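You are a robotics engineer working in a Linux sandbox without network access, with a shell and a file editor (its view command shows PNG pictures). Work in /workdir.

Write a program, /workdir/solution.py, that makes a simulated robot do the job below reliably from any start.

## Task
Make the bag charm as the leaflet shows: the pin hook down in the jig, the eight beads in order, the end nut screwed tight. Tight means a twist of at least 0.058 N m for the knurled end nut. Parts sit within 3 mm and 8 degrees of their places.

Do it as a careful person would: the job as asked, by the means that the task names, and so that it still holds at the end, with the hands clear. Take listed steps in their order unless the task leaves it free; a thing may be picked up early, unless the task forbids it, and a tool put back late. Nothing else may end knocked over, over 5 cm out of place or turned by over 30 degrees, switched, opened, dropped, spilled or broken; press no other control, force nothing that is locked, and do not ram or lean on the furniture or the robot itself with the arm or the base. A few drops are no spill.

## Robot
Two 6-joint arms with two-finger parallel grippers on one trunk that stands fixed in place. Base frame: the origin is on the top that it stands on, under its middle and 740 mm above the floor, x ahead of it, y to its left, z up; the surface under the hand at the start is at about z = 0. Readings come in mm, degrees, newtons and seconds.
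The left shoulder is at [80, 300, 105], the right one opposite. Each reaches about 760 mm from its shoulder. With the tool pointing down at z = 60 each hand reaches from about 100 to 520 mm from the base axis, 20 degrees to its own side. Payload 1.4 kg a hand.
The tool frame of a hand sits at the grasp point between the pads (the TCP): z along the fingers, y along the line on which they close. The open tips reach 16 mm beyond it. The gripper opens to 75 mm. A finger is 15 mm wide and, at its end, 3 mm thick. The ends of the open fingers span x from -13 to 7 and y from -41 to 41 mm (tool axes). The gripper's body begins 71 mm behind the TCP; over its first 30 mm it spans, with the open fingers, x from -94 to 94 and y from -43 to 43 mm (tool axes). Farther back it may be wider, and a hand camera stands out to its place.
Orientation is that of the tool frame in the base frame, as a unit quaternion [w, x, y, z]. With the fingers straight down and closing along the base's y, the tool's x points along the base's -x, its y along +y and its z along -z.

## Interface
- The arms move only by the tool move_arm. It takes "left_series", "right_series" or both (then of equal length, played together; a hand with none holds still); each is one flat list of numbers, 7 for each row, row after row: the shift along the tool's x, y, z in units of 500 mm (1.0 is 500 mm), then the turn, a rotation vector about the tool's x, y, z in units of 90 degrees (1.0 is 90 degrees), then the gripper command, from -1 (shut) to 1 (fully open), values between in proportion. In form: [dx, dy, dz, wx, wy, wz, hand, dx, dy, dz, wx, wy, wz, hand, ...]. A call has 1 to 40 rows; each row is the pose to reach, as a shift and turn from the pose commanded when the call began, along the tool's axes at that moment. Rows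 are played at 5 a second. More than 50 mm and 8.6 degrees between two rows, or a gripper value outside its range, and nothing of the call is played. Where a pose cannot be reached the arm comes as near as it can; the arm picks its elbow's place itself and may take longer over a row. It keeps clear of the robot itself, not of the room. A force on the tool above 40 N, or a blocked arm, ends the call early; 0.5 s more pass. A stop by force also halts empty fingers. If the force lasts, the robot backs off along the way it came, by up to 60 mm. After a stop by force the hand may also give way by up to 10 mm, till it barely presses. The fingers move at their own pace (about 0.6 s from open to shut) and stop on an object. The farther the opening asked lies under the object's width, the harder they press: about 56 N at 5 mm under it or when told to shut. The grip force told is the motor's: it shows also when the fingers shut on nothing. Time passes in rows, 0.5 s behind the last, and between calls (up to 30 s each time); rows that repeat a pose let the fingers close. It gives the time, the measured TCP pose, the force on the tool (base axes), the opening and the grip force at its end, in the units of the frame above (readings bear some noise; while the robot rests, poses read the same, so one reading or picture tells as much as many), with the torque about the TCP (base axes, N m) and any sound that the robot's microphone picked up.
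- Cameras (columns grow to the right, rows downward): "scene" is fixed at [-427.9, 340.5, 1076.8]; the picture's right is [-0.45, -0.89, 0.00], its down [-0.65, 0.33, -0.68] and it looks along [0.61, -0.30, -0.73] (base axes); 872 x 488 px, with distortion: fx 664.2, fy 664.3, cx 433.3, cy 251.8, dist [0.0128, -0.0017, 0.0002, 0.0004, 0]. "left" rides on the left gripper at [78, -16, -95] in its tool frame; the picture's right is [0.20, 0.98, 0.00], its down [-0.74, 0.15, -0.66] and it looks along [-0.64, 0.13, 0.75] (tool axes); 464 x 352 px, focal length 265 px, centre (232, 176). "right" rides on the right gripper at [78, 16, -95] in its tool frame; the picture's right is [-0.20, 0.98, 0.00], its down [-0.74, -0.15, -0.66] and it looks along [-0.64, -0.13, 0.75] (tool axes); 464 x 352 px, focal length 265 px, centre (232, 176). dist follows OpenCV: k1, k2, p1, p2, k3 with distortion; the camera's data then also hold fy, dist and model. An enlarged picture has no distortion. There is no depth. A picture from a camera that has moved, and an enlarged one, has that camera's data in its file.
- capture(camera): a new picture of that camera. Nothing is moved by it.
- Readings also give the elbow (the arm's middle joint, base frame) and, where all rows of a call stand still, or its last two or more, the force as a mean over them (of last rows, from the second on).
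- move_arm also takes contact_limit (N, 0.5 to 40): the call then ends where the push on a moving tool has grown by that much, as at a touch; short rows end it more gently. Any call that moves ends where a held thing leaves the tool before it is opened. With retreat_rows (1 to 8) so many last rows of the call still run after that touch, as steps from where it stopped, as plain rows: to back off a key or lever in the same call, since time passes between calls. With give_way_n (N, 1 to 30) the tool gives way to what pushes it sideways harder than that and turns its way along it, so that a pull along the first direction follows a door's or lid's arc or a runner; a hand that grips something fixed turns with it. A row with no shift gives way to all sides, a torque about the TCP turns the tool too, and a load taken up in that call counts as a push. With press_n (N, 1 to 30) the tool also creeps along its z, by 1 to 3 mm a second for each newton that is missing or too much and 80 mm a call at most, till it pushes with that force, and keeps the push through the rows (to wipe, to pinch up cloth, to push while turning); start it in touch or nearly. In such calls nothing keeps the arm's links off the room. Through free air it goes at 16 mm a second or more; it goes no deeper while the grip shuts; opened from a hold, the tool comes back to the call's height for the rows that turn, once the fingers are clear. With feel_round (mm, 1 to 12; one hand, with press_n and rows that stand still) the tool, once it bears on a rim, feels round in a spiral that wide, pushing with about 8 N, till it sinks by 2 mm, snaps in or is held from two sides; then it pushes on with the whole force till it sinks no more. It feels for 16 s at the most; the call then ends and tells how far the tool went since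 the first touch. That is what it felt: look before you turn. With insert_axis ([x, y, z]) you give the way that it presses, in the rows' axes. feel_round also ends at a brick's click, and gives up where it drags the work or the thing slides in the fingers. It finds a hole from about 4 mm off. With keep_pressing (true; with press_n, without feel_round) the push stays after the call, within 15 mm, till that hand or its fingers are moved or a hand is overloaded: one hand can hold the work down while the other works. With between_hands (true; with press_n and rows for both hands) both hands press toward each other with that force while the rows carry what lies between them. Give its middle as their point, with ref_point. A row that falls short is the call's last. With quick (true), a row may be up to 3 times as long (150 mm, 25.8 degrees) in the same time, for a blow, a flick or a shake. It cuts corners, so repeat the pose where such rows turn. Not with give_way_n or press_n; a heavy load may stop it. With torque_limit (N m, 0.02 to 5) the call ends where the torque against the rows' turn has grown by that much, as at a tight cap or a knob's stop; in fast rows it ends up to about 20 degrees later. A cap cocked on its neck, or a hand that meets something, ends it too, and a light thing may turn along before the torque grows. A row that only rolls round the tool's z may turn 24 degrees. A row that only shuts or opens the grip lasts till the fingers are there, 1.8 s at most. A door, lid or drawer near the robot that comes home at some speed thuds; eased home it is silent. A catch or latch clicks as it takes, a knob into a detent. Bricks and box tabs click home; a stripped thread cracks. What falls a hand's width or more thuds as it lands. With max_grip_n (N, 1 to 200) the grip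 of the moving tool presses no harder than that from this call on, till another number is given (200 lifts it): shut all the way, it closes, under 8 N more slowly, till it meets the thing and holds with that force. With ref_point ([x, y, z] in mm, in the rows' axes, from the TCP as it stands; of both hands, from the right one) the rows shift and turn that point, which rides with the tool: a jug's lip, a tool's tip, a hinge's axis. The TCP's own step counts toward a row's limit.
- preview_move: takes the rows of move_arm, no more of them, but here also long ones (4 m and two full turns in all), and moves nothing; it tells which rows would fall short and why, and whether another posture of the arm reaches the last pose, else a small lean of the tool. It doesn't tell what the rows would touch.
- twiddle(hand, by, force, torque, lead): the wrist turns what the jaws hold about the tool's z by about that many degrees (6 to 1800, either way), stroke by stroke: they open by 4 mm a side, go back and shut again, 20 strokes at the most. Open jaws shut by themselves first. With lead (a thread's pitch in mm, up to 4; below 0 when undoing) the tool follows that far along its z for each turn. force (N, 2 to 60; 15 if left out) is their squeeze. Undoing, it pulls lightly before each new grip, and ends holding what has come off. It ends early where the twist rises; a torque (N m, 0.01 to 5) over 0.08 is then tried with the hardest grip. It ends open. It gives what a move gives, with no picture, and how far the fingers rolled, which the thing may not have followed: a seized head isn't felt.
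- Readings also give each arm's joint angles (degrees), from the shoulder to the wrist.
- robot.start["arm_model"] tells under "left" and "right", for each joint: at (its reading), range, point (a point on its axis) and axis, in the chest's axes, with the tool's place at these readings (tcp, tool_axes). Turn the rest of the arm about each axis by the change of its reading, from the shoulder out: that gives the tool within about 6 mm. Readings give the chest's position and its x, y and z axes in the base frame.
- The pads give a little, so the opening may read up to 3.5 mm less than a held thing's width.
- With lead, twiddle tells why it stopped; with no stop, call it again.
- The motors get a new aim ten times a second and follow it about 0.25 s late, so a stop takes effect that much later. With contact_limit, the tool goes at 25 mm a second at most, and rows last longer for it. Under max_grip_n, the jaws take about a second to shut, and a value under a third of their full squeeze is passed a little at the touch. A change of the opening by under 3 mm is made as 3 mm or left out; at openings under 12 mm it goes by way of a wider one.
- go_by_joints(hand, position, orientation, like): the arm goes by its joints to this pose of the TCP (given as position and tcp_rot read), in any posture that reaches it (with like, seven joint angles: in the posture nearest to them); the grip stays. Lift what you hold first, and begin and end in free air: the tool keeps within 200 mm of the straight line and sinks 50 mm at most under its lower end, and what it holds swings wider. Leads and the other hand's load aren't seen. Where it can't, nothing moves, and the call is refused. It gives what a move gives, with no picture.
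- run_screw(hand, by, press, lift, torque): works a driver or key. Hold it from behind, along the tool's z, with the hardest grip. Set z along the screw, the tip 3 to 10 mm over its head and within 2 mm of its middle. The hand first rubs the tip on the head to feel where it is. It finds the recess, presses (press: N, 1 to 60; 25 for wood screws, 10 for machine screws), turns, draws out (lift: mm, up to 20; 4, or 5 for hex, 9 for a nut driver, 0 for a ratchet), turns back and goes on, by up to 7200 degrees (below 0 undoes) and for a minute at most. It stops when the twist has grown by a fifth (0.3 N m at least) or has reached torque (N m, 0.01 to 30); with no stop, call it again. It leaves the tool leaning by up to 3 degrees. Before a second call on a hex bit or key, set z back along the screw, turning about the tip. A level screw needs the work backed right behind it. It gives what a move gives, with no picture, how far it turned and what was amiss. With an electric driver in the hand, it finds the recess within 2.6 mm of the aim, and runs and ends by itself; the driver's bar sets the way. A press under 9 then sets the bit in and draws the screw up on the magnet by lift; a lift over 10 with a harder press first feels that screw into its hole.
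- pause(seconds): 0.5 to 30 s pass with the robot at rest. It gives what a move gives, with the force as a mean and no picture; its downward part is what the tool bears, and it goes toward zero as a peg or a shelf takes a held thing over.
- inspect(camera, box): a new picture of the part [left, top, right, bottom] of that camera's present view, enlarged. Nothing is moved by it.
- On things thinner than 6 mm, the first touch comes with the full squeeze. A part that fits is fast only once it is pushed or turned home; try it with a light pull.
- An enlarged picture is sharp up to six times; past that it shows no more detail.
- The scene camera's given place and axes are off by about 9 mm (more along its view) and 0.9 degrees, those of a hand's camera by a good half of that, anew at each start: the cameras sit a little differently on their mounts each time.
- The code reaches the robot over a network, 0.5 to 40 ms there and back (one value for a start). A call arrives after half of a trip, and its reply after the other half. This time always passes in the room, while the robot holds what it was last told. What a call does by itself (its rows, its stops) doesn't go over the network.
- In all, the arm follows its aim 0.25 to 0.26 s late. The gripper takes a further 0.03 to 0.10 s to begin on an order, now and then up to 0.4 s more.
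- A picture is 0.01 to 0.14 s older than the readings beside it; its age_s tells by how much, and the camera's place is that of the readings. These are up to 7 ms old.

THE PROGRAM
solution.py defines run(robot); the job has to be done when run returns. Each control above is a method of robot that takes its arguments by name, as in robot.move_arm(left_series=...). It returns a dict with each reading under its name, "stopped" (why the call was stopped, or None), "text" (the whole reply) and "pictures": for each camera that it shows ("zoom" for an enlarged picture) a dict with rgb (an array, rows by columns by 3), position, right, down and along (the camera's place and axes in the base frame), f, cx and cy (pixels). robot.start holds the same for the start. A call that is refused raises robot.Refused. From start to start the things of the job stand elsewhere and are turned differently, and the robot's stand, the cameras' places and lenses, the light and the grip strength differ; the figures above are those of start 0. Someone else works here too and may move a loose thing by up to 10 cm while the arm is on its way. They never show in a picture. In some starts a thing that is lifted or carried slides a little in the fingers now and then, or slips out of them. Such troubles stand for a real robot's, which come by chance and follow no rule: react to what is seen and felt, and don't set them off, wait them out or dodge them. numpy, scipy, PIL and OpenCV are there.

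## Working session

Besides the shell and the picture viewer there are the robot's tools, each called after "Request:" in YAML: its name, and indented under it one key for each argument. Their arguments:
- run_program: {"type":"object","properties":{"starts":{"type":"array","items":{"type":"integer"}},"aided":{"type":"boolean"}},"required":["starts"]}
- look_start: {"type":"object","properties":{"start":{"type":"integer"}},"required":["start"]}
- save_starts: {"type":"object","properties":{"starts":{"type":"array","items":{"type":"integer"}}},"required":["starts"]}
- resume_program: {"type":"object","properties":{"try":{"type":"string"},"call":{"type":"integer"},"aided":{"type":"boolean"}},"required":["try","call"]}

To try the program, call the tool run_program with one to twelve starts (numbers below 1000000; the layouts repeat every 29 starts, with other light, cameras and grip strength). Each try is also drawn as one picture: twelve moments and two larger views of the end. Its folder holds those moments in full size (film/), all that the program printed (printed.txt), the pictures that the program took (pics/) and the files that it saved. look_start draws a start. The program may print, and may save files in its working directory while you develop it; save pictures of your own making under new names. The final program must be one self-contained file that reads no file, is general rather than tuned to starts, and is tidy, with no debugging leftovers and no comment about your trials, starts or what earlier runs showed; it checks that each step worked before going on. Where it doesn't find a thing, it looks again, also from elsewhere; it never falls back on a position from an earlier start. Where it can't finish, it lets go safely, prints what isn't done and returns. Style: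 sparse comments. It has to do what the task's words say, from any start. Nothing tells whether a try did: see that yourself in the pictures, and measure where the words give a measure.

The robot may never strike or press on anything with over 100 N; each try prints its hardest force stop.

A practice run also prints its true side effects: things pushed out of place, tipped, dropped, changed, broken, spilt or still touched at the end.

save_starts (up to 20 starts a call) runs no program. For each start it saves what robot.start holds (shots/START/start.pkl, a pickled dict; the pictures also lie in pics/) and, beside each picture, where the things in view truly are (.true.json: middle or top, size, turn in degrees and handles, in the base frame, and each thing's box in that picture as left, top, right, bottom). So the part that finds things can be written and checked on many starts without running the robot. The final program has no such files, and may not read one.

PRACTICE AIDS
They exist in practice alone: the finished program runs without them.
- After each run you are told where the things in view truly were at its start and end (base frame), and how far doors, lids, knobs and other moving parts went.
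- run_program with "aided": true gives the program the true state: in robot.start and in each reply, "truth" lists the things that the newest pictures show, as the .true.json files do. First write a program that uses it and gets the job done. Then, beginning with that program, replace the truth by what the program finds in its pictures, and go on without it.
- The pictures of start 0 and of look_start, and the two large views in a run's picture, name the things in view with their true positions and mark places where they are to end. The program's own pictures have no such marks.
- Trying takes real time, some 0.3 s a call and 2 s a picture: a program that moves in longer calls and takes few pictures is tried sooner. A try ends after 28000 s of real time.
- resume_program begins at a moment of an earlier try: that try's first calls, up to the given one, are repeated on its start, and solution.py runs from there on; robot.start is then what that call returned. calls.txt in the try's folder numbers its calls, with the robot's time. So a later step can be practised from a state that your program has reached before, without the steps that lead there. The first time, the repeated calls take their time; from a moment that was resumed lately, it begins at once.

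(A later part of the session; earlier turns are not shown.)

View /workdir/tmp/m0.jpg

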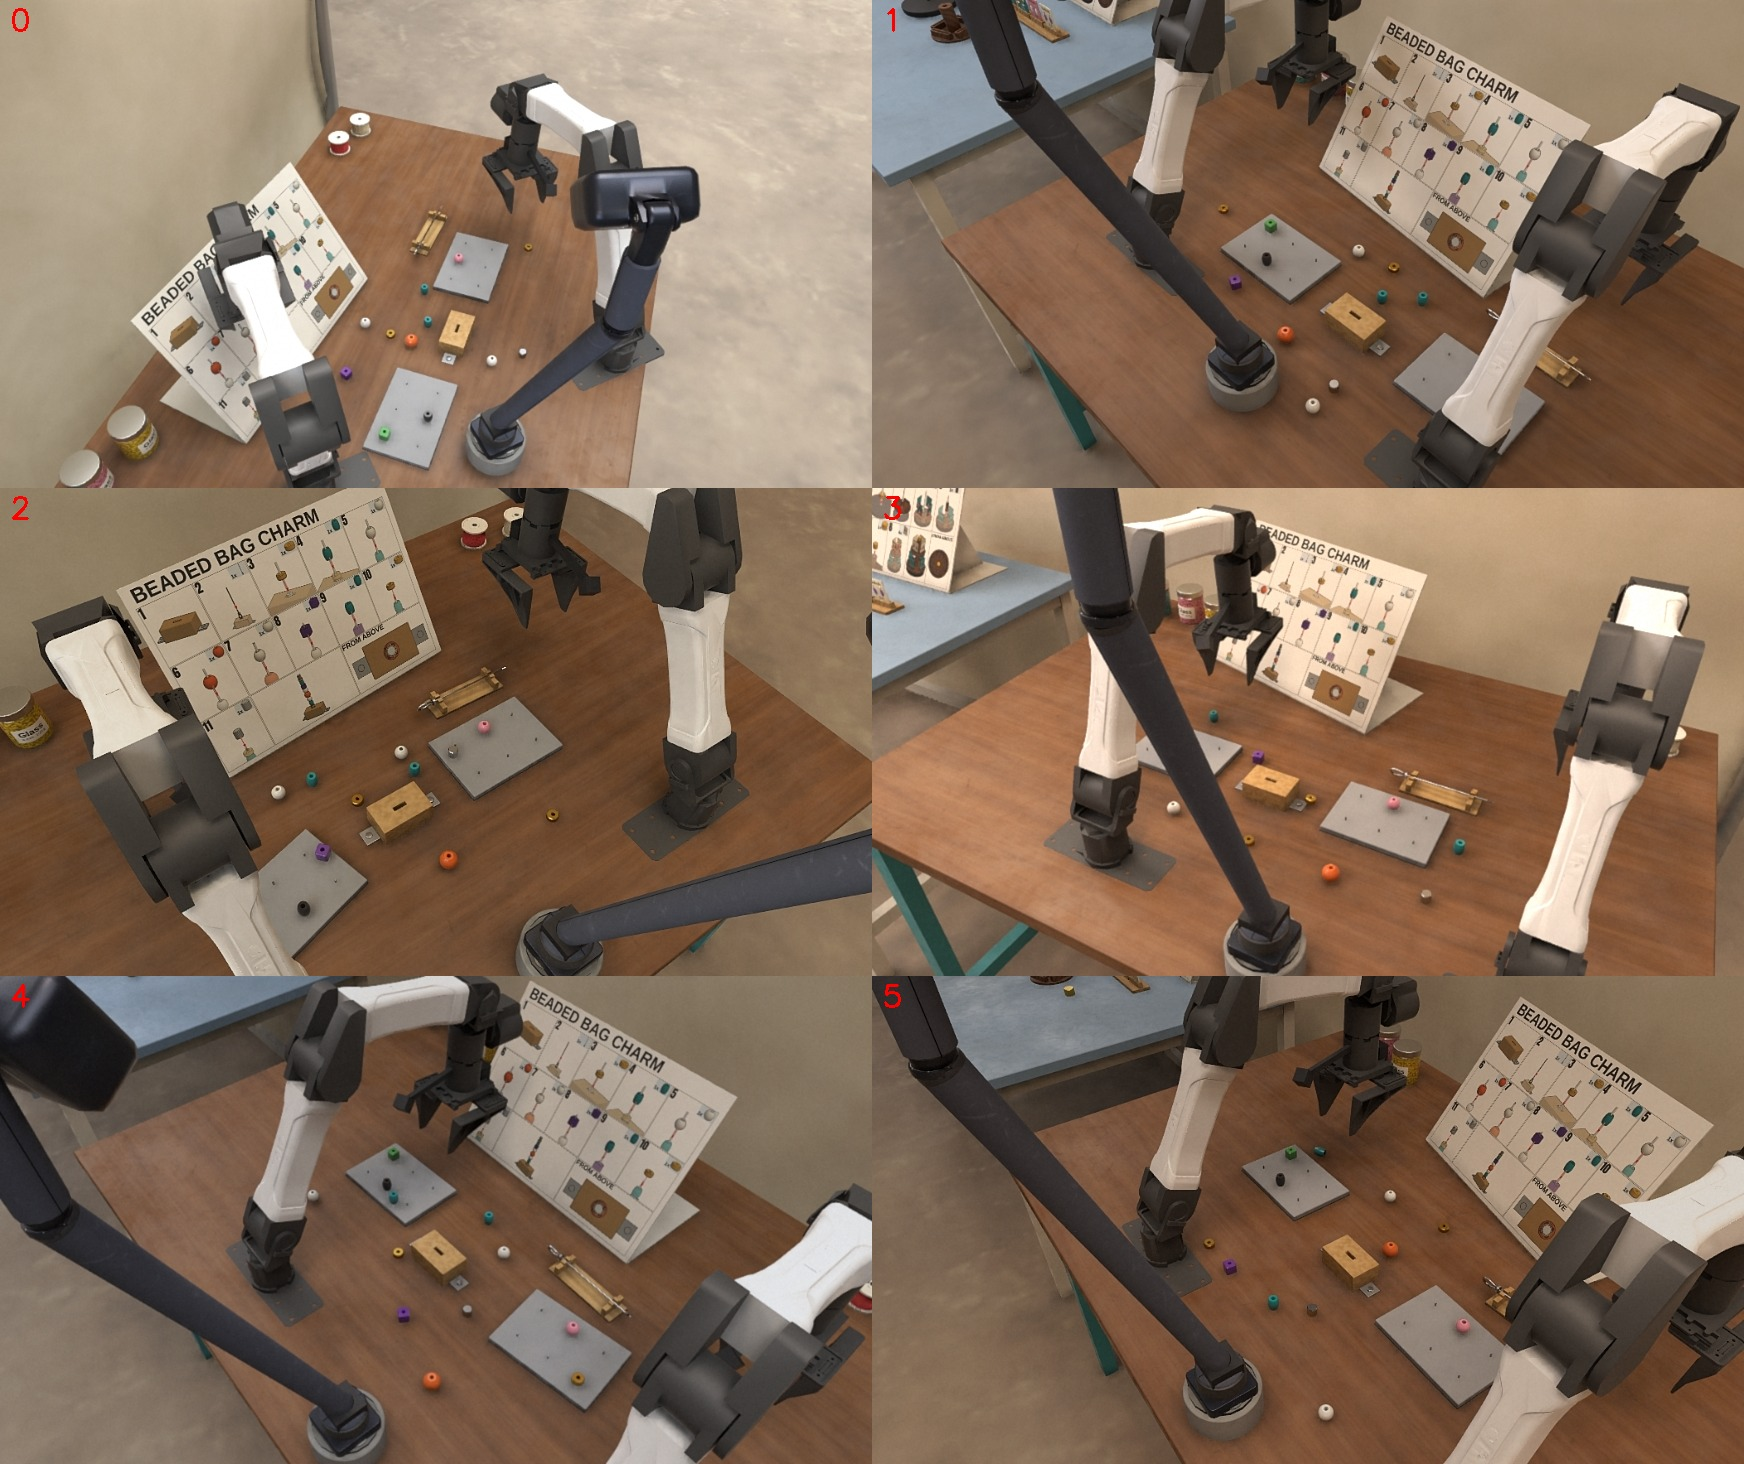

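View /workdir/tmp/m1.jpg

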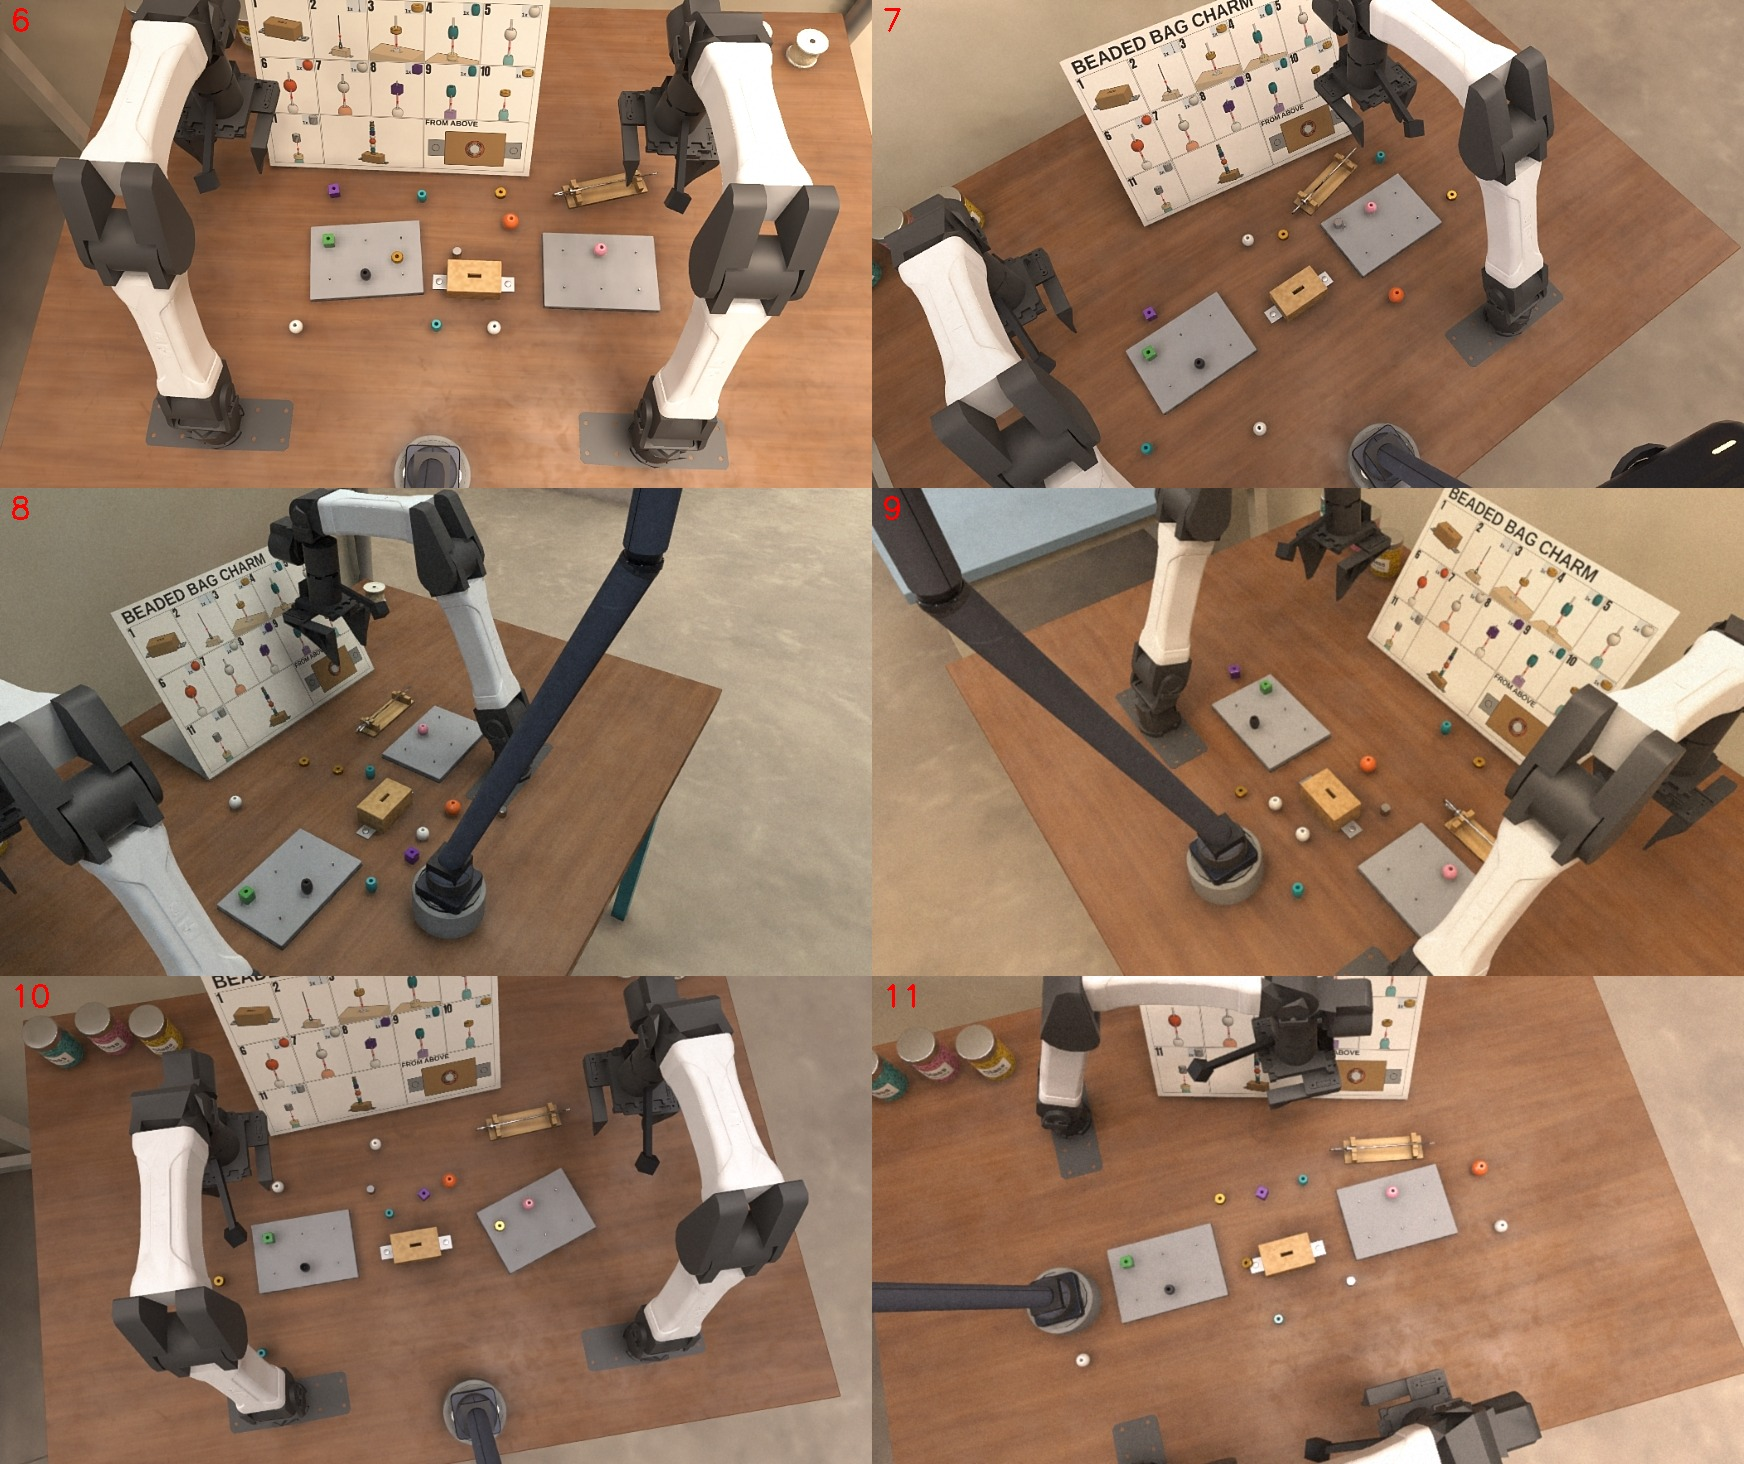

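```bash
cd /workdir; python3 -c "
import json
for s in range(29):
    T={}
    d=json.load(open(f'shots/{s}/pics/000_scene.true.json'))
    print('--',s, '; '.join('%s %d,%d,%d y%d%s'%(''.join(w[:3] for w in t['name'].split()[:2]),*t['centre'],t['yaw'],' T%d'%t['tilt'] if t['tilt'] else '') for t in d['things'] if 'jar' not in t['name'] and 'spool' not in t['name']))
names={}
for s in range(29):
    for t in json.load(open(f'shots/{s}/pics/000_scene.true.json'))['things']:
        names.setdefault(t['name'],set()).add(tuple(t['size']))
print(names)
"
```

```text
-- 0 chapin 513,-126,22 y42 T90; goldis 297,64,5 y33; teabar 367,-44,10 y24; whirou 341,99,9 y-124; larora 261,36,12 y29; whirou 153,-82,9 y107; purcub 248,176,9 y-154; teabar 287,-13,10 y165; goldis 379,-306,5 y104; knuend 142,-144,8 y174; lea 399,274,133 y-52; beaboa 385,-166,8 y-45; pinrou 407,-145,19 y-45; pinres 516,-128,13 y-48; grecub 99,163,19 y-45
-- 1 chapin 332,-266,22 y-1 T90; goldis 215,300,5 y65; teabar 292,-92,10 y64; whirou 36,-102,9 y4; larora 93,11,12 y139; whirou 303,51,9 y119; purcub 111,147,9 y67; teabar 251,-44,10 y29; goldis 318,-14,5 y-116; knuend 80,-101,8 y0; pinres 332,-269,13 y-91; grecub 235,195,19 y-90; beaboa 205,-240,8 y-90; lea 490,39,133 y-98; beaboa 205,140,8 y-90
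-- 2 chapin 418,-160,22 y-2 T90; goldis 339,86,5 y-83; teabar 404,125,10 y-174; whirou 373,-11,9 y27; larora 184,34,12 y-137; whirou 412,175,9 y-166; purcub 285,170,19 y-48; teabar 334,-10,10 y90; goldis 160,-131,5 y73; knuend 324,-73,18 y171; pinres 418,-163,13 y-92; beaboa 256,237,8 y-75; pinrou 335,-140,19 y-90; blabar 227,229,20 y-75; beaboa 305,-140,8 y-90; lea 595,30,133 y-84
-- 3 chapin 407,-92,22 y0 T90; goldis 171,127,5 y-6; teabar 300,-158,10 y82; larora 165,-11,12 y-17; whirou 175,266,9 y80; purcub 349,214,9 y98; teabar 416,350,10 y17; goldis 295,86,6 y-107 T16; knuend 190,-144,8 y164; grecub 335,395,19 y-90; beaboa 305,340,8 y-90; pinres 408,-95,13 y-90; lea 653,258,133 y-105; pinrou 335,-40,19 y-90; beaboa 305,-40,8 y-90
-- 4 chapin 428,-34,22 y-2 T90; goldis 241,207,5 y-151; teabar 405,166,10 y170; whirou 203,403,9 y9; larora 134,-11,12 y4; whirou 373,95,9 y38; purcub 172,104,9 y148; teabar 304,300,20 y-38; goldis 291,-139,16 y-95; knuend 251,47,8 y66; beaboa 345,335,8 y-88; blabar 315,334,20 y-88; grecub 373,391,19 y-88; lea 614,163,133 y-91; pinrou 345,-79,19 y-82; beaboa 316,-83,8 y-82
-- 5 chapin 430,-129,22 y5 T90; goldis 126,272,5 y5; teabar 142,105,10 y15; whirou 99,-86,9 y12; larora 354,90,12 y102; whirou 441,193,9 y-86; purcub 126,206,9 y173; teabar 416,369,8 y-160 T88; goldis 466,84,5 y-43; knuend 182,62,8 y160; beaboa 331,329,8 y-89; grecub 360,384,19 y-89; blabar 301,329,20 y-89; pinres 431,-132,13 y-85; pinrou 335,-90,19 y-90; beaboa 305,-90,8 y-90
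-- 6 chapin 446,-253,22 y15 T90; goldis 313,67,15 y126; teabar 420,34,10 y-36; whirou 200,209,9 y91; larora 381,-105,12 y-173; whirou 210,-81,9 y-160; purcub 426,175,9 y-78; teabar 209,3,10 y-151; goldis 433,-90,5 y113; knuend 327,-24,8 y-45; pinrou 335,-240,19 y-90; pinres 447,-256,13 y-75; beaboa 305,-240,8 y-90; grecub 335,173,19 y-84; beaboa 311,115,8 y-84; blabar 281,112,20 y-84
-- 7 chapin 424,-208,22 y14 T90; goldis 386,-93,5 y2; teabar 408,-320,10 y93; whirou 142,119,9 y160; larora 187,-178,12 y38; whirou 412,-38,9 y105; purcub 395,163,9 y175; teabar 215,269,10 y-100; goldis 276,-374,5 y-179; knuend 344,-177,18 y-97; pinrou 335,-240,19 y-90; pinres 425,-211,13 y-76; grecub 335,195,19 y-90; beaboa 305,-240,8 y-90; beaboa 305,140,8 y-90; blabar 275,140,20 y-90
-- 8 chapin 328,-303,22 y0 T90; goldis 304,-134,5 y22; teabar 251,-154,10 y-70; whirou 389,20,9 y-146; larora 91,-158,12 y115; whirou 101,-88,9 y-111; purcub 90,-44,9 y175; teabar 107,33,10 y-175; goldis 366,-118,5 y90; knuend 22,-197,8 y11; pinres 329,-306,13 y-90; lea 550,-214,133 y-94; pinrou 235,-290,19 y-90; beaboa 205,-290,8 y-90; grecub 235,145,19 y-90
-- 9 chapin 311,-188,22 y1 T90; goldis 87,99,5 y-65; teabar 58,-86,10 y142; whirou 115,48,9 y-47; larora 270,20,12 y149; whirou 116,-19,9 y162; purcub 218,317,9 y-23; teabar 419,2,10 y-167; goldis 413,-77,5 y-166; knuend 238,-57,8 y41; pinres 312,-191,13 y-89; grecub 235,245,19 y-90; pinrou 235,-190,19 y-90; beaboa 205,190,8 y-90; beaboa 205,-190,8 y-90
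-- 10 chapin 470,-172,22 y3 T90; goldis 278,391,5 y-173; teabar 344,86,10 y19; whirou 424,271,9 y164; larora 385,-26,12 y-145; whirou 472,91,9 y-99; purcub 369,22,9 y125; teabar 147,330,10 y22; goldis 291,-97,15 y177; knuend 393,112,8 y31; grecub 335,295,19 y-90; beaboa 305,240,8 y-90; blabar 275,240,20 y-90; pinres 470,-175,13 y-87; pinrou 320,-152,19 y-71; beaboa 292,-162,8 y-71
-- 11 chapin 546,113,22 y79 T90; goldis 269,100,5 y39; teabar 312,-113,10 y-106; whirou 6,-94,9 y-153; larora 692,38,12 y165; whirou 695,-63,9 y175; purcub 338,91,9 y-41; teabar 407,94,10 y12; goldis 286,-14,7 y142 T23; knuend 437,-85,8 y-79; lea 439,336,133 y-16; pinres 550,112,13 y-11; pinrou 540,35,19 y0; beaboa 540,5,8 y0; beaboa 160,5,8 y0; blabar 160,-25,20 y0
-- 12 chapin 361,-185,22 y-8 T90; teabar 280,-182,20 y-33; whirou 318,228,9 y135; larora 109,-3,12 y31; whirou 239,-285,9 y36; teabar 267,4,10 y-29; goldis 329,142,5 y58; knuend 284,-289,8 y2; pinres 361,-188,13 y-98; grecub 235,295,19 y-90; beaboa 205,240,8 y-90; pinrou 253,-137,19 y-90; blabar 175,240,20 y-90; beaboa 223,-137,8 y-90
-- 13 chapin 465,9,22 y5 T90; goldis 478,143,5 y-100; teabar 330,160,10 y97; whirou 206,208,9 y165; larora 219,158,12 y167; whirou 357,121,9 y-15; purcub 231,89,9 y-164; teabar 438,222,10 y-89; knuend 155,-69,8 y-62; grecub 335,395,19 y-90; beaboa 305,340,8 y-90; blabar 275,340,20 y-90; beaboa 305,-40,8 y-90; pinres 466,6,13 y-85; lea 662,104,133 y-77
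-- 14 chapin 375,-192,22 y-3 T90; goldis 330,65,5 y76; teabar 380,197,10 y-138; whirou 77,-133,9 y-169; larora 469,-163,12 y77; whirou 405,-37,9 y127; purcub 401,101,9 y-2; teabar 115,71,10 y66; goldis 295,9,5 y141; knuend 348,10,8 y114; pinres 375,-195,13 y-93; grecub 285,245,19 y-90; pinrou 285,-190,19 y-90; beaboa 255,-190,8 y-90; beaboa 255,190,8 y-90; blabar 225,190,20 y-90
-- 15 chapin 453,4,22 y3 T90; goldis 439,362,5 y-137; teabar 339,196,10 y-154; whirou 401,223,9 y-136; whirou 136,205,9 y-152; purcub 486,241,9 y-97; teabar 183,152,10 y-109; goldis 467,123,5 y-52; knuend 163,-93,7 y138 T90; beaboa 305,340,8 y-90; grecub 335,395,19 y-90; blabar 275,340,20 y-90; lea 648,218,133 y-89; pinrou 282,-40,19 y-111; pinres 454,1,13 y-87; beaboa 254,-30,8 y-111
-- 16 chapin 353,-171,22 y22 T90; goldis 316,6,5 y-152; teabar 295,52,10 y27; whirou 375,-1,9 y-92; larora 271,-66,12 y-59; whirou 219,16,9 y115; purcub 140,37,9 y77; teabar 74,135,10 y105; goldis 274,-428,5 y108; knuend 342,-360,8 y-10; pinres 355,-174,13 y-68; pinrou 235,-240,19 y-90; grecub 235,195,19 y-90; lea 549,-135,133 y-99; beaboa 205,-240,8 y-90
-- 17 chapin 429,-135,22 y23 T90; goldis 425,180,5 y-7; teabar 331,2,10 y9; whirou 208,8,9 y-42; larora 287,-35,12 y-6 T85; whirou 387,113,9 y-30; purcub 485,67,9 y8; teabar 506,109,10 y102; goldis 476,-8,5 y-85; knuend 381,23,8 y-99; grecub 335,295,19 y-90; beaboa 305,240,8 y-90; blabar 275,240,20 y-90; pinrou 335,-140,19 y-90; pinres 431,-138,13 y-67; beaboa 305,-140,8 y-90
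-- 18 chapin 412,-211,22 y32 T90; goldis 214,59,5 y-151; teabar 425,-6,10 y-129; whirou 437,69,9 y-103; larora 167,-99,22 y151; whirou 236,-41,9 y-96; purcub 377,98,9 y157; teabar 338,113,10 y109; goldis 214,121,5 y-105; knuend 368,21,8 y14; grecub 335,295,19 y-90; pinres 414,-214,13 y-58; beaboa 305,240,8 y-90; blabar 275,240,20 y-90; beaboa 189,-172,8 y-92; lea 645,126,133 y-86
-- 19 chapin 458,-8,22 y-26 T90; goldis 417,142,5 y-83; teabar 345,132,10 y42; whirou 272,424,9 y-66; larora 172,82,12 y92; whirou 224,68,9 y-126; purcub 218,212,9 y168 T90; teabar 350,72,10 y52; goldis 93,-177,5 y106; knuend 191,-4,8 y94; grecub 353,319,19 y-117; beaboa 301,284,8 y-117; blabar 275,298,20 y-117; pinrou 335,-90,19 y-90; beaboa 305,-90,8 y-90; lea 650,139,133 y-94
-- 20 chapin 422,-45,22 y3 T90; goldis 199,348,5 y-78; teabar 117,-126,10 y147; whirou 347,140,9 y144; larora 249,-28,22 y-16; whirou 212,181,9 y-126; purcub 161,90,9 y75; teabar 296,286,20 y55; goldis 323,-153,5 y-18; knuend 440,148,8 y-12; grecub 367,379,19 y-101; beaboa 326,331,8 y-101; blabar 297,337,20 y-101; lea 586,243,133 y-95; pinres 422,-48,13 y-87; pinrou 335,-40,19 y-90
-- 21 chapin 429,-136,22 y-5 T90; goldis 206,13,5 y-15; teabar 387,194,10 y-86; whirou 350,-3,9 y34; larora 192,-192,22 y80; whirou 366,-198,9 y-116; purcub 209,189,19 y-25; teabar 450,297,10 y-73; goldis 408,38,5 y-32; knuend 220,78,8 y25; grecub 229,312,19 y-78; pinres 429,-140,13 y-95; beaboa 211,252,8 y-78; pinrou 250,-163,19 y-110; blabar 182,246,20 y-78; beaboa 222,-153,8 y-110
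-- 22 chapin 409,-168,22 y2 T90; goldis 209,169,5 y107; teabar 433,138,10 y148; whirou 440,204,9 y97; larora 497,-174,12 y-157; whirou 158,43,9 y121; purcub 324,143,9 y-112; teabar 364,247,20 y-154; goldis 359,61,5 y-134; knuend 413,-2,8 y-45; grecub 342,320,19 y-92; beaboa 310,266,8 y-92; blabar 280,267,20 y-92; pinres 409,-171,13 y-88; beaboa 305,-140,8 y-90; lea 633,90,133 y-84
-- 23 chapin 456,-214,22 y10 T90; goldis 349,-55,5 y-120; teabar 224,-120,10 y88; whirou 320,314,9 y-133 T180; larora 385,33,12 y132; whirou 183,-101,9 y77; purcub 431,221,9 y174; teabar 367,-100,10 y79; goldis 434,-62,5 y55; knuend 391,-232,8 y-149; grecub 370,222,19 y-113; pinres 457,-217,13 y-80; beaboa 305,-240,8 y-90; blabar 293,194,20 y-113; beaboa 321,183,8 y-113
-- 24 chapin 591,-261,22 y30 T90; goldis -21,-133,5 y10; whirou 269,-63,19 y5; larora 344,-85,12 y-17; whirou 485,-70,9 y-126; purcub 108,-141,9 y-82; teabar 316,122,10 y-119; goldis 363,-485,5 y67; knuend 363,-25,8 y-144; pinrou 477,-286,19 y-45; beaboa 456,-308,8 y-45; pinres 593,-264,13 y-60; lea 600,18,133 y-48
-- 25 chapin 455,-62,22 y-17 T90; goldis 441,194,5 y-159; teabar 194,127,10 y-29; whirou 438,74,9 y-122; larora 210,189,12 y-39; whirou 363,171,9 y105; purcub 455,134,9 y-178; teabar 383,229,10 y-151; goldis 228,-90,5 y106 T180; knuend 177,-33,8 y93; grecub 335,395,19 y-90; beaboa 305,340,8 y-90; pinrou 341,-71,19 y-96; pinres 454,-65,13 y-107; beaboa 311,-68,8 y-96; lea 650,141,133 y-83
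-- 26 chapin 455,-217,22 y21 T90; goldis 205,202,5 y47; teabar 218,10,10 y-47; whirou 406,14,9 y-140; whirou 177,-61,9 y-65; purcub 335,59,9 y-32; teabar 448,-15,10 y121; goldis 194,-178,5 y177; knuend 371,-304,7 y-1 T90; grecub 335,245,19 y-90; pinres 457,-220,13 y-69; beaboa 314,-209,8 y-87; beaboa 305,190,8 y-90; blabar 275,190,20 y-90; lea 620,87,133 y-88
-- 27 chapin 409,-98,22 y-8 T90; goldis 138,-37,5 y92; teabar 490,158,10 y-73; whirou 109,106,9 y-151; larora 484,6,12 y-174; whirou 194,-55,9 y120; purcub 355,15,9 y-107; teabar 420,41,10 y-1; goldis 198,-197,5 y96; knuend 353,-38,8 y-115; grecub 335,245,19 y-90; pinrou 335,-190,19 y-90; beaboa 305,190,8 y-90; beaboa 305,-190,8 y-90; blabar 275,190,20 y-90; pinres 409,-101,13 y-98
-- 28 chapin 341,-191,22 y-11 T90; goldis 346,158,5 y-58; teabar 369,-42,10 y-176; whirou 252,57,9 y-136; larora 104,4,12 y-110; whirou 318,275,9 y169; purcub 174,-33,9 y59 T90; teabar 258,2,10 y-74; goldis 373,102,5 y31; knuend 103,-105,8 y-180; pinres 341,-195,13 y-101; grecub 235,295,19 y-90; beaboa 205,240,8 y-90; lea 522,87,133 y-94; pinrou 235,-140,19 y-90; blabar 175,240,20 y-90
{'charm pin': {(18.0, 12.0, 174.0)}, 'gold disc bead': {(19.0, 19.0, 9.0)}, 'teal barrel bead': {(18.0, 18.0, 20.0)}, 'white round bead': {(21.0, 21.0, 18.0)}, 'large orange bead': {(26.0, 26.0, 23.0)}, 'purple cube bead': {(17.0, 17.0, 17.0)}, 'knurled end nut': {(15.0, 15.0, 15.0)}, 'leaflet': {(420.0, 193.0, 265.0)}, 'bead board': {(170.0, 120.0, 16.0)}, 'pink round bead': {(21.0, 21.0, 18.0)}, 'pin rest': {(130.0, 40.0, 25.0)}, 'sealed bead jar': {(60.0, 60.0, 80.0)}, 'green cube bead': {(17.0, 17.0, 17.0)}, 'black barrel bead': {(18.0, 18.0, 20.0)}, 'cord spool': {(52.0, 52.0, 40.0)}}
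```

```bash
cd /workdir; cat > solution.py <<'E'
import time, cv2
def run(robot):
    print([k for k in dir(robot) if not k.startswith('__')])
    t=time.time()
    boxes=[[250,0,550,180],[250,0,400,90],[400,0,550,90],[250,60,400,175],[400,60,550,175],[420,235,530,310],[540,160,670,220],[300,210,430,305],[410,170,540,260]]
    for i,b in enumerate(boxes):
        r=robot.inspect(camera='scene',box=b)
        p=r['pictures']['zoom']
        print(i,p['rgb'].shape,{k:v for k,v in p.items() if k!='rgb'},r['time'] if 'time' in r else None,time.time()-t)
    print(r['text'])
    print(r.keys())
    print(r.get('truth'))
    r=robot.capture(camera='left'); print(r['text']); print(r.keys())
    r=robot.move_arm(left_series=[0,0,-0.04,0,0,0,1]); print(r['text'],r.keys(),r['pictures'].keys(),time.time()-t)
    r=robot.preview_move(left_series=[0,0,-1.5,0,0,0,1]); print(r,time.time()-t)
    r=robot.pause(seconds=0.5); print(r['text'],r.keys(),time.time()-t)
E
```

```text
(no output)
```

Request:
run_program:
  starts: [6]
  aided: true

```text
start 6: the program ran to its end; ended at 2 s after 13 calls; force stops 0; side effects: none; picture: runs/003_start6/film.png
truly, at the start (base frame, mm): charm pin middle [446.0, -253.0, 22.0], turned 15.0 degrees; gold disc bead middle [313.0, 67.0, 15.0], turned 126.0 degrees; teal barrel bead middle [420.0, 34.0, 10.0], turned -36.0 degrees; white round bead middle [200.0, 209.0, 9.0], turned 91.0 degrees; large orange bead middle [381.0, -105.0, 12.0], turned -173.0 degrees; white round bead middle [210.0, -81.0, 9.0], turned -160.0 degrees; purple cube bead middle [426.0, 175.0, 9.0], turned -78.0 degrees; teal barrel bead middle [209.0, 3.0, 10.0], turned -151.0 degrees; gold disc bead middle [433.0, -90.0, 5.0],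 turned 113.0 degrees; knurled end nut middle [327.0, -24.0, 8.0], turned -45.0 degrees; pink round bead middle [335.0, -240.0, 19.0], turned -90.0 degrees; pin rest middle [447.0, -256.0, 13.0], turned -75.0 degrees; bead board middle [305.0, -240.0, 8.0], turned -90.0 degrees; green cube bead middle [335.0, 173.0, 19.0], turned -84.0 degrees; bead board middle [311.0, 115.0, 8.0], turned -84.0 degrees; black barrel bead middle [281.0, 112.0, 20.0], turned -84.0 degrees
truly, at the end (base frame, mm): charm pin middle [446.0, -253.0, 22.0], turned 15.0 degrees; gold disc bead middle [313.0, 67.0, 15.0], turned 126.0 degrees; teal barrel bead middle [420.0, 34.0, 10.0], turned -36.0 degrees; white round bead middle [200.0, 209.0, 9.0], turned 91.0 degrees; large orange bead middle [381.0, -105.0, 12.0], turned -173.0 degrees; white round bead middle [210.0, -81.0, 9.0], turned -160.0 degrees; purple cube bead middle [426.0, 175.0, 9.0], turned -78.0 degrees; teal barrel bead middle [209.0, 3.0, 10.0], turned -151.0 degrees; gold disc bead middle [433.0, -90.0, 5.0], turned 113.0 degrees; knurled end nut middle [327.0, -24.0, 8.0], turned -45.0 degrees; pink round bead middle [335.0, -240.0, 19.0], turned -90.0 degrees; pin rest middle [447.0, -256.0, 13.0], turned -75.0 degrees; bead board middle [305.0, -240.0, 8.0], turned -90.0 degrees; green cube bead middle [335.0, 173.0, 19.0], turned -84.0 degrees; bead board middle [311.0, 115.0, 8.0], turned -84.0 degrees; black barrel bead middle [281.0, 112.0, 20.0], turned -84.0 degrees
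t': 0, 'foot_top_z': [0.0, 17.0]}, {'name': 'teal barrel bead', 'centre': [209.0, 3.0, 10.0], 'size': [18.0, 18.0, 20.0], 'yaw': -151.0, 'tilt': 0, 'foot_top_z': [0.0, 20.0]}, {'name': 'gold disc bead', 'centre': [433.0, -90.0, 5.0], 'size': [19.0, 19.0, 9.0], 'yaw': 113.0, 'tilt': 0, 'foot_top_z': [0.0, 9.0]}, {'name': 'knurled end nut', 'centre': [327.0, -24.0, 8.0], 'size': [15.0, 15.0, 15.0], 'yaw': -45.0, 'tilt': 0, 'foot_top_z': [0.0, 15.0]}, {'name': 'pink round bead', 'centre': [335.0, -240.0, 19.0], 'size': [21.0, 21.0, 18.0], 'yaw': -90.0, 'tilt': 0, 'foot_top_z': [10.0, 28.0]}, {'name': 'pin rest', 'centre': [447.0, -256.0, 13.0], 'size': [130.0, 40.0, 25.0], 'yaw': -75.0, 'tilt': 0, 'foot_top_z': [0.0, 25.0]}, {'name': 'bead board', 'centre': [305.0, -240.0, 8.0], 'size': [170.0, 120.0, 16.0], 'yaw': -90.0, 'tilt': 0, 'foot_top_z': [0.0, 16.0]}, {'name': 'green cube bead', 'centre': [335.0, 173.0, 19.0], 'size': [17.0, 17.0, 17.0], 'yaw': -84.0, 'tilt': 0, 'foot_top_z': [10.0, 27.0]}, {'name': 'bead board', 'centre': [311.0, 115.0, 8.0], 'size': [170.0, 120.0, 16.0], 'yaw': -84.0, 'tilt': 0, 'foot_top_z': [0.0, 16.0]}, {'name': 'black barrel bead', 'centre': [281.0, 112.0, 20.0], 'size': [18.0, 18.0, 20.0], 'yaw': -84.0, 'tilt': 0, 'foot_top_z': [10.0, 30.0]}], 'pictures': {}} 6.58469557762146
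time: 2.1
left_position: [398.4, 298.5, 154.4]
left_tcp_rot: [0.002, -0.002, 1.0, -0.001]
left_force: [-1.2, -1.2, -0.9]
left_mean force: [-0.6, -0.18, -0.69]
left_torque: [0.01, -0.01, 0.02]
left_opening: 75.0
left_finger_force: 0.0
left_joint angles: [0.1, 25.8, 0.0, 66.1, 87.9, 89.9, 0.4]
left_elbow: [195.0, 300.0, 343.1]
right_position: [397.1, -297.8, 131.0]
right_tcp_rot: [-0.002, 0.002, 1.0, 0.002]
right_force: [-0.4, 0.6, 0.3]
right_mean force: [-0.13, -0.26, -0.06]
right_torque: [0.0, 0.03, 0.02]
right_opening: 75.0
right_finger_force: 0.0
right_joint angles: [0.2, 24.9, 0.0, 72.8, 82.5, 89.8, 0.4]
right_elbow: [191.2, -299.2, 344.9]
chest position: [-0.1, 0.1, 105.1]
chest axes: [[1.0, 0.0, 0.0], [0.0, 1.0, 0.0], [0.0, 0.0, 1.0]] dict_keys(['stopped', 'text', 'time', 'left_position', 'left_tcp_rot', 'left_force', 'left_mean force', 'left_torque', 'left_opening', 'left_finger_force', 'left_joint angles', 'left_elbow', 'right_position', 'right_tcp_rot', 'right_force', 'right_mean force', 'right_torque', 'right_opening', 'right_finger_force', 'right_joint angles', 'right_elbow', 'chest position', 'chest axes', 'truth', 'pictures']) 7.1352219581604
```

```bash
cd /workdir/runs/003_start6; ls . pics film; cat calls.txt; cut -c1-420 printed.txt | grep -v -E '^(left_|right_|chest)' | head -40
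```

```text
.:
calls.txt
film
film.png
pics
printed.txt
solution.py

film:
00_0s.png
01_0s.png
02_0s.png
03_0s.png
04_0s.png
05_0s.png
06_2s.png
07_2s.png
08_2s.png
09_2s.png
10_2s.png
11_2s.png

pics:
000_left.json
000_left.png
000_right.json
000_right.png
000_scene.json
000_scene.png
001_zoom.json
001_zoom.png
002_zoom.json
002_zoom.png
003_zoom.json
003_zoom.png
004_zoom.json
004_zoom.png
005_zoom.json
005_zoom.png
006_zoom.json
006_zoom.png
007_zoom.json
007_zoom.png
008_zoom.json
008_zoom.png
009_zoom.json
009_zoom.png
010_left.json
010_left.png
1 0.1 s inspect
2 0.1 s inspect
3 0.1 s inspect
4 0.2 s inspect
5 0.2 s inspect
6 0.2 s inspect
7 0.3 s inspect
8 0.3 s inspect
9 0.3 s inspect
10 0.4 s capture
11 1.1 s move_arm
12 1.1 s preview_move
13 2.1 s pause
['Refused', '_answer', '_n', 'start']
0 (487, 872, 3) {'position': array([-61.7, -20.8, 949.7]), 'right': array([ 0.0454, -0.999 ,  0.    ]), 'down': array([-0.9213, -0.0419, -0.3865]), 'along': array([ 0.3861,  0.0175, -0.9223]), 'f': 1801.8, 'cx': 526.2, 'cy': 681.7, 'age_s': 0.096} None 0.6893081665039062
1 (487, 872, 3) {'position': array([-61.7, -20.8, 949.7]), 'right': array([ 0.0454, -0.999 ,  0.    ]), 'down': array([-0.9213, -0.0419, -0.3865]), 'along': array([ 0.3861,  0.0175, -0.9223]), 'f': 3606.9, 'cx': 1023.4, 'cy': 1364.8, 'age_s': 0.059} None 1.3320889472961426
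2 (487, 872, 3) {'position': array([-61.7, -20.8, 949.7]), 'right': array([ 0.0454, -0.999 ,  0.    ]), 'down': array([-0.9213, -0.0419, -0.3865]), 'along': array([ 0.3861,  0.0175, -0.9223]), 'f': 3606.9, 'cx': 210.0, 'cy': 1364.8, 'age_s': 0.099} None 1.8722078800201416
3 (487, 872, 3) {'position': array([-61.7, -20.8, 949.7]), 'right': array([ 0.0454, -0.999 ,  0.    ]), 'down': array([-0.9213, -0.0419, -0.3865]), 'along': array([ 0.3861,  0.0175, -0.9223]), 'f': 2817.5, 'cx': 895.1, 'cy': 812.8, 'age_s': 0.062} None 2.4886486530303955
4 (487, 872, 3) {'position': array([-61.7, -20.8, 949.7]), 'right': array([ 0.0454, -0.999 ,  0.    ]), 'down': array([-0.9213, -0.0419, -0.3865]), 'along': array([ 0.3861,  0.0175, -0.9223]), 'f': 2817.5, 'cx': 259.3, 'cy': 812.8, 'age_s': 0.092} None 3.081089735031128
5 (487, 872, 3) {'position': array([-61.7, -20.8, 949.7]), 'right': array([ 0.0454, -0.999 ,  0.    ]), 'down': array([-0.9213, -0.0419, -0.3865]), 'along': array([ 0.3861,  0.0175, -0.9223]), 'f': 4314.8, 'cx': 165.1, 'cy': 109.0, 'age_s': 0.066} None 3.69907808303833
6 (487, 872, 3) {'position': array([-61.7, -20.8, 949.7]), 'right': array([ 0.0454, -0.999 ,  0.    ]), 'down': array([-0.9213, -0.0419, -0.3865]), 'along': array([ 0.3861,  0.0175, -0.9223]), 'f': 4469.1, 'cx': -717.4, 'cy': 659.0, 'age_s': 0.096} None 4.295351028442383
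7 (487, 872, 3) {'position': array([-61.7, -20.8, 949.7]), 'right': array([ 0.0454, -0.999 ,  0.    ]), 'down': array([-0.9213, -0.0419, -0.3865]), 'along': array([ 0.3861,  0.0175, -0.9223]), 'f': 3409.0, 'cx': 786.3, 'cy': 214.3, 'age_s': 0.069} None 4.9218010902404785
8 (487, 872, 3) {'position': array([-61.7, -20.8, 949.7]), 'right': array([ 0.0454, -0.999 ,  0.    ]), 'down': array([-0.9213, -0.0419, -0.3865]), 'along': array([ 0.3861,  0.0175, -0.9223]), 'f': 3597.0, 'cx': 210.4, 'cy': 442.9, 'age_s': 0.099} None 5.543900966644287
5.42 times; it has an f, cx and cy of its own
dict_keys(['stopped', 'text', '5.42 times; it has an f, cx and cy of its own', 'truth', 'pictures'])
[{'name': 'charm pin', 'centre': [446.0, -253.0, 22.0], 'size': [18.0, 12.0, 174.0], 'yaw': 15.0, 'tilt': 90, 'foot_top_z': [11.0, 32.0]}, {'name': 'gold disc bead', 'centre': [313.0, 67.0, 15.0], 'size': [19.0, 19.0, 9.0], 'yaw': 126.0, 'tilt': 0, 'foot_top_z': [10.0, 19.0]}, {'name': 'teal barrel bead', 'centre': [420.0, 34.0, 10.0], 'size': [18.0, 18.0, 20.0], 'yaw': -36.0, 'tilt': 0, 'foot_top_z': [0.0, 20.0]}, {
taken
dict_keys(['stopped', 'text', 'taken', 'truth', 'pictures'])
time: 1.1
left joints allow a turn about the tool's z of: [120.0, -120.0]
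{'stopped': None, 'text': 'left hand would fall short: row 1 (row 1: joint 4 at its end (1 is at the shoulder); short by 753.0 mm and 0.0 degrees; no clear posture reaches the last pose from here)', 'left hand would fall short': 'row 1 (row 1: joint 4 at its end (1 is at the shoulder); short by 753.0 mm and 0.0 degrees; no clear posture reaches the last pose from here)', 'truth': [{'name': 'charm pin', 'centre': [446
time: 2.1
```

```bash
cd /workdir; cat > tile.py <<'E'
import sys,cv2,numpy as np
def tile(ims,cols,w=None):
    ims=[cv2.imread(i) if isinstance(i,str) else i for i in ims]
    if w: ims=[cv2.resize(i,(w,int(i.shape[0]*w/i.shape[1])),interpolation=cv2.INTER_AREA if w<i.shape[1] else cv2.INTER_CUBIC) for i in ims]
    H=max(i.shape[0] for i in ims);W=max(i.shape[1] for i in ims)
    rows=-(-len(ims)//cols)
    o=np.zeros((H*rows,W*cols,3),np.uint8)
    for k,i in enumerate(ims): o[k//cols*H:k//cols*H+i.shape[0],k%cols*W:k%cols*W+i.shape[1]]=i
    return o
if __name__=='__main__':
    out,cols,w=sys.argv[1],int(sys.argv[2]),int(sys.argv[3])
    ims=[]
    for f in sys.argv[4:]:
        i=cv2.imread(f)
        if w: i=cv2.resize(i,(w,int(i.shape[0]*w/i.shape[1])),interpolation=cv2.INTER_AREA if w<i.shape[1] else cv2.INTER_CUBIC)
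        cv2.putText(i,f.split('/')[-1][:-4],(3,12),0,.45,(0,255,255),1); ims.append(i)
    cv2.imwrite(out,tile(ims,cols))
E
python3 tile.py tmp/a.png 2 0 runs/003_start6/pics/00{2,3,4,5,6,7}_zoom.png
```

```text
(no output)
```

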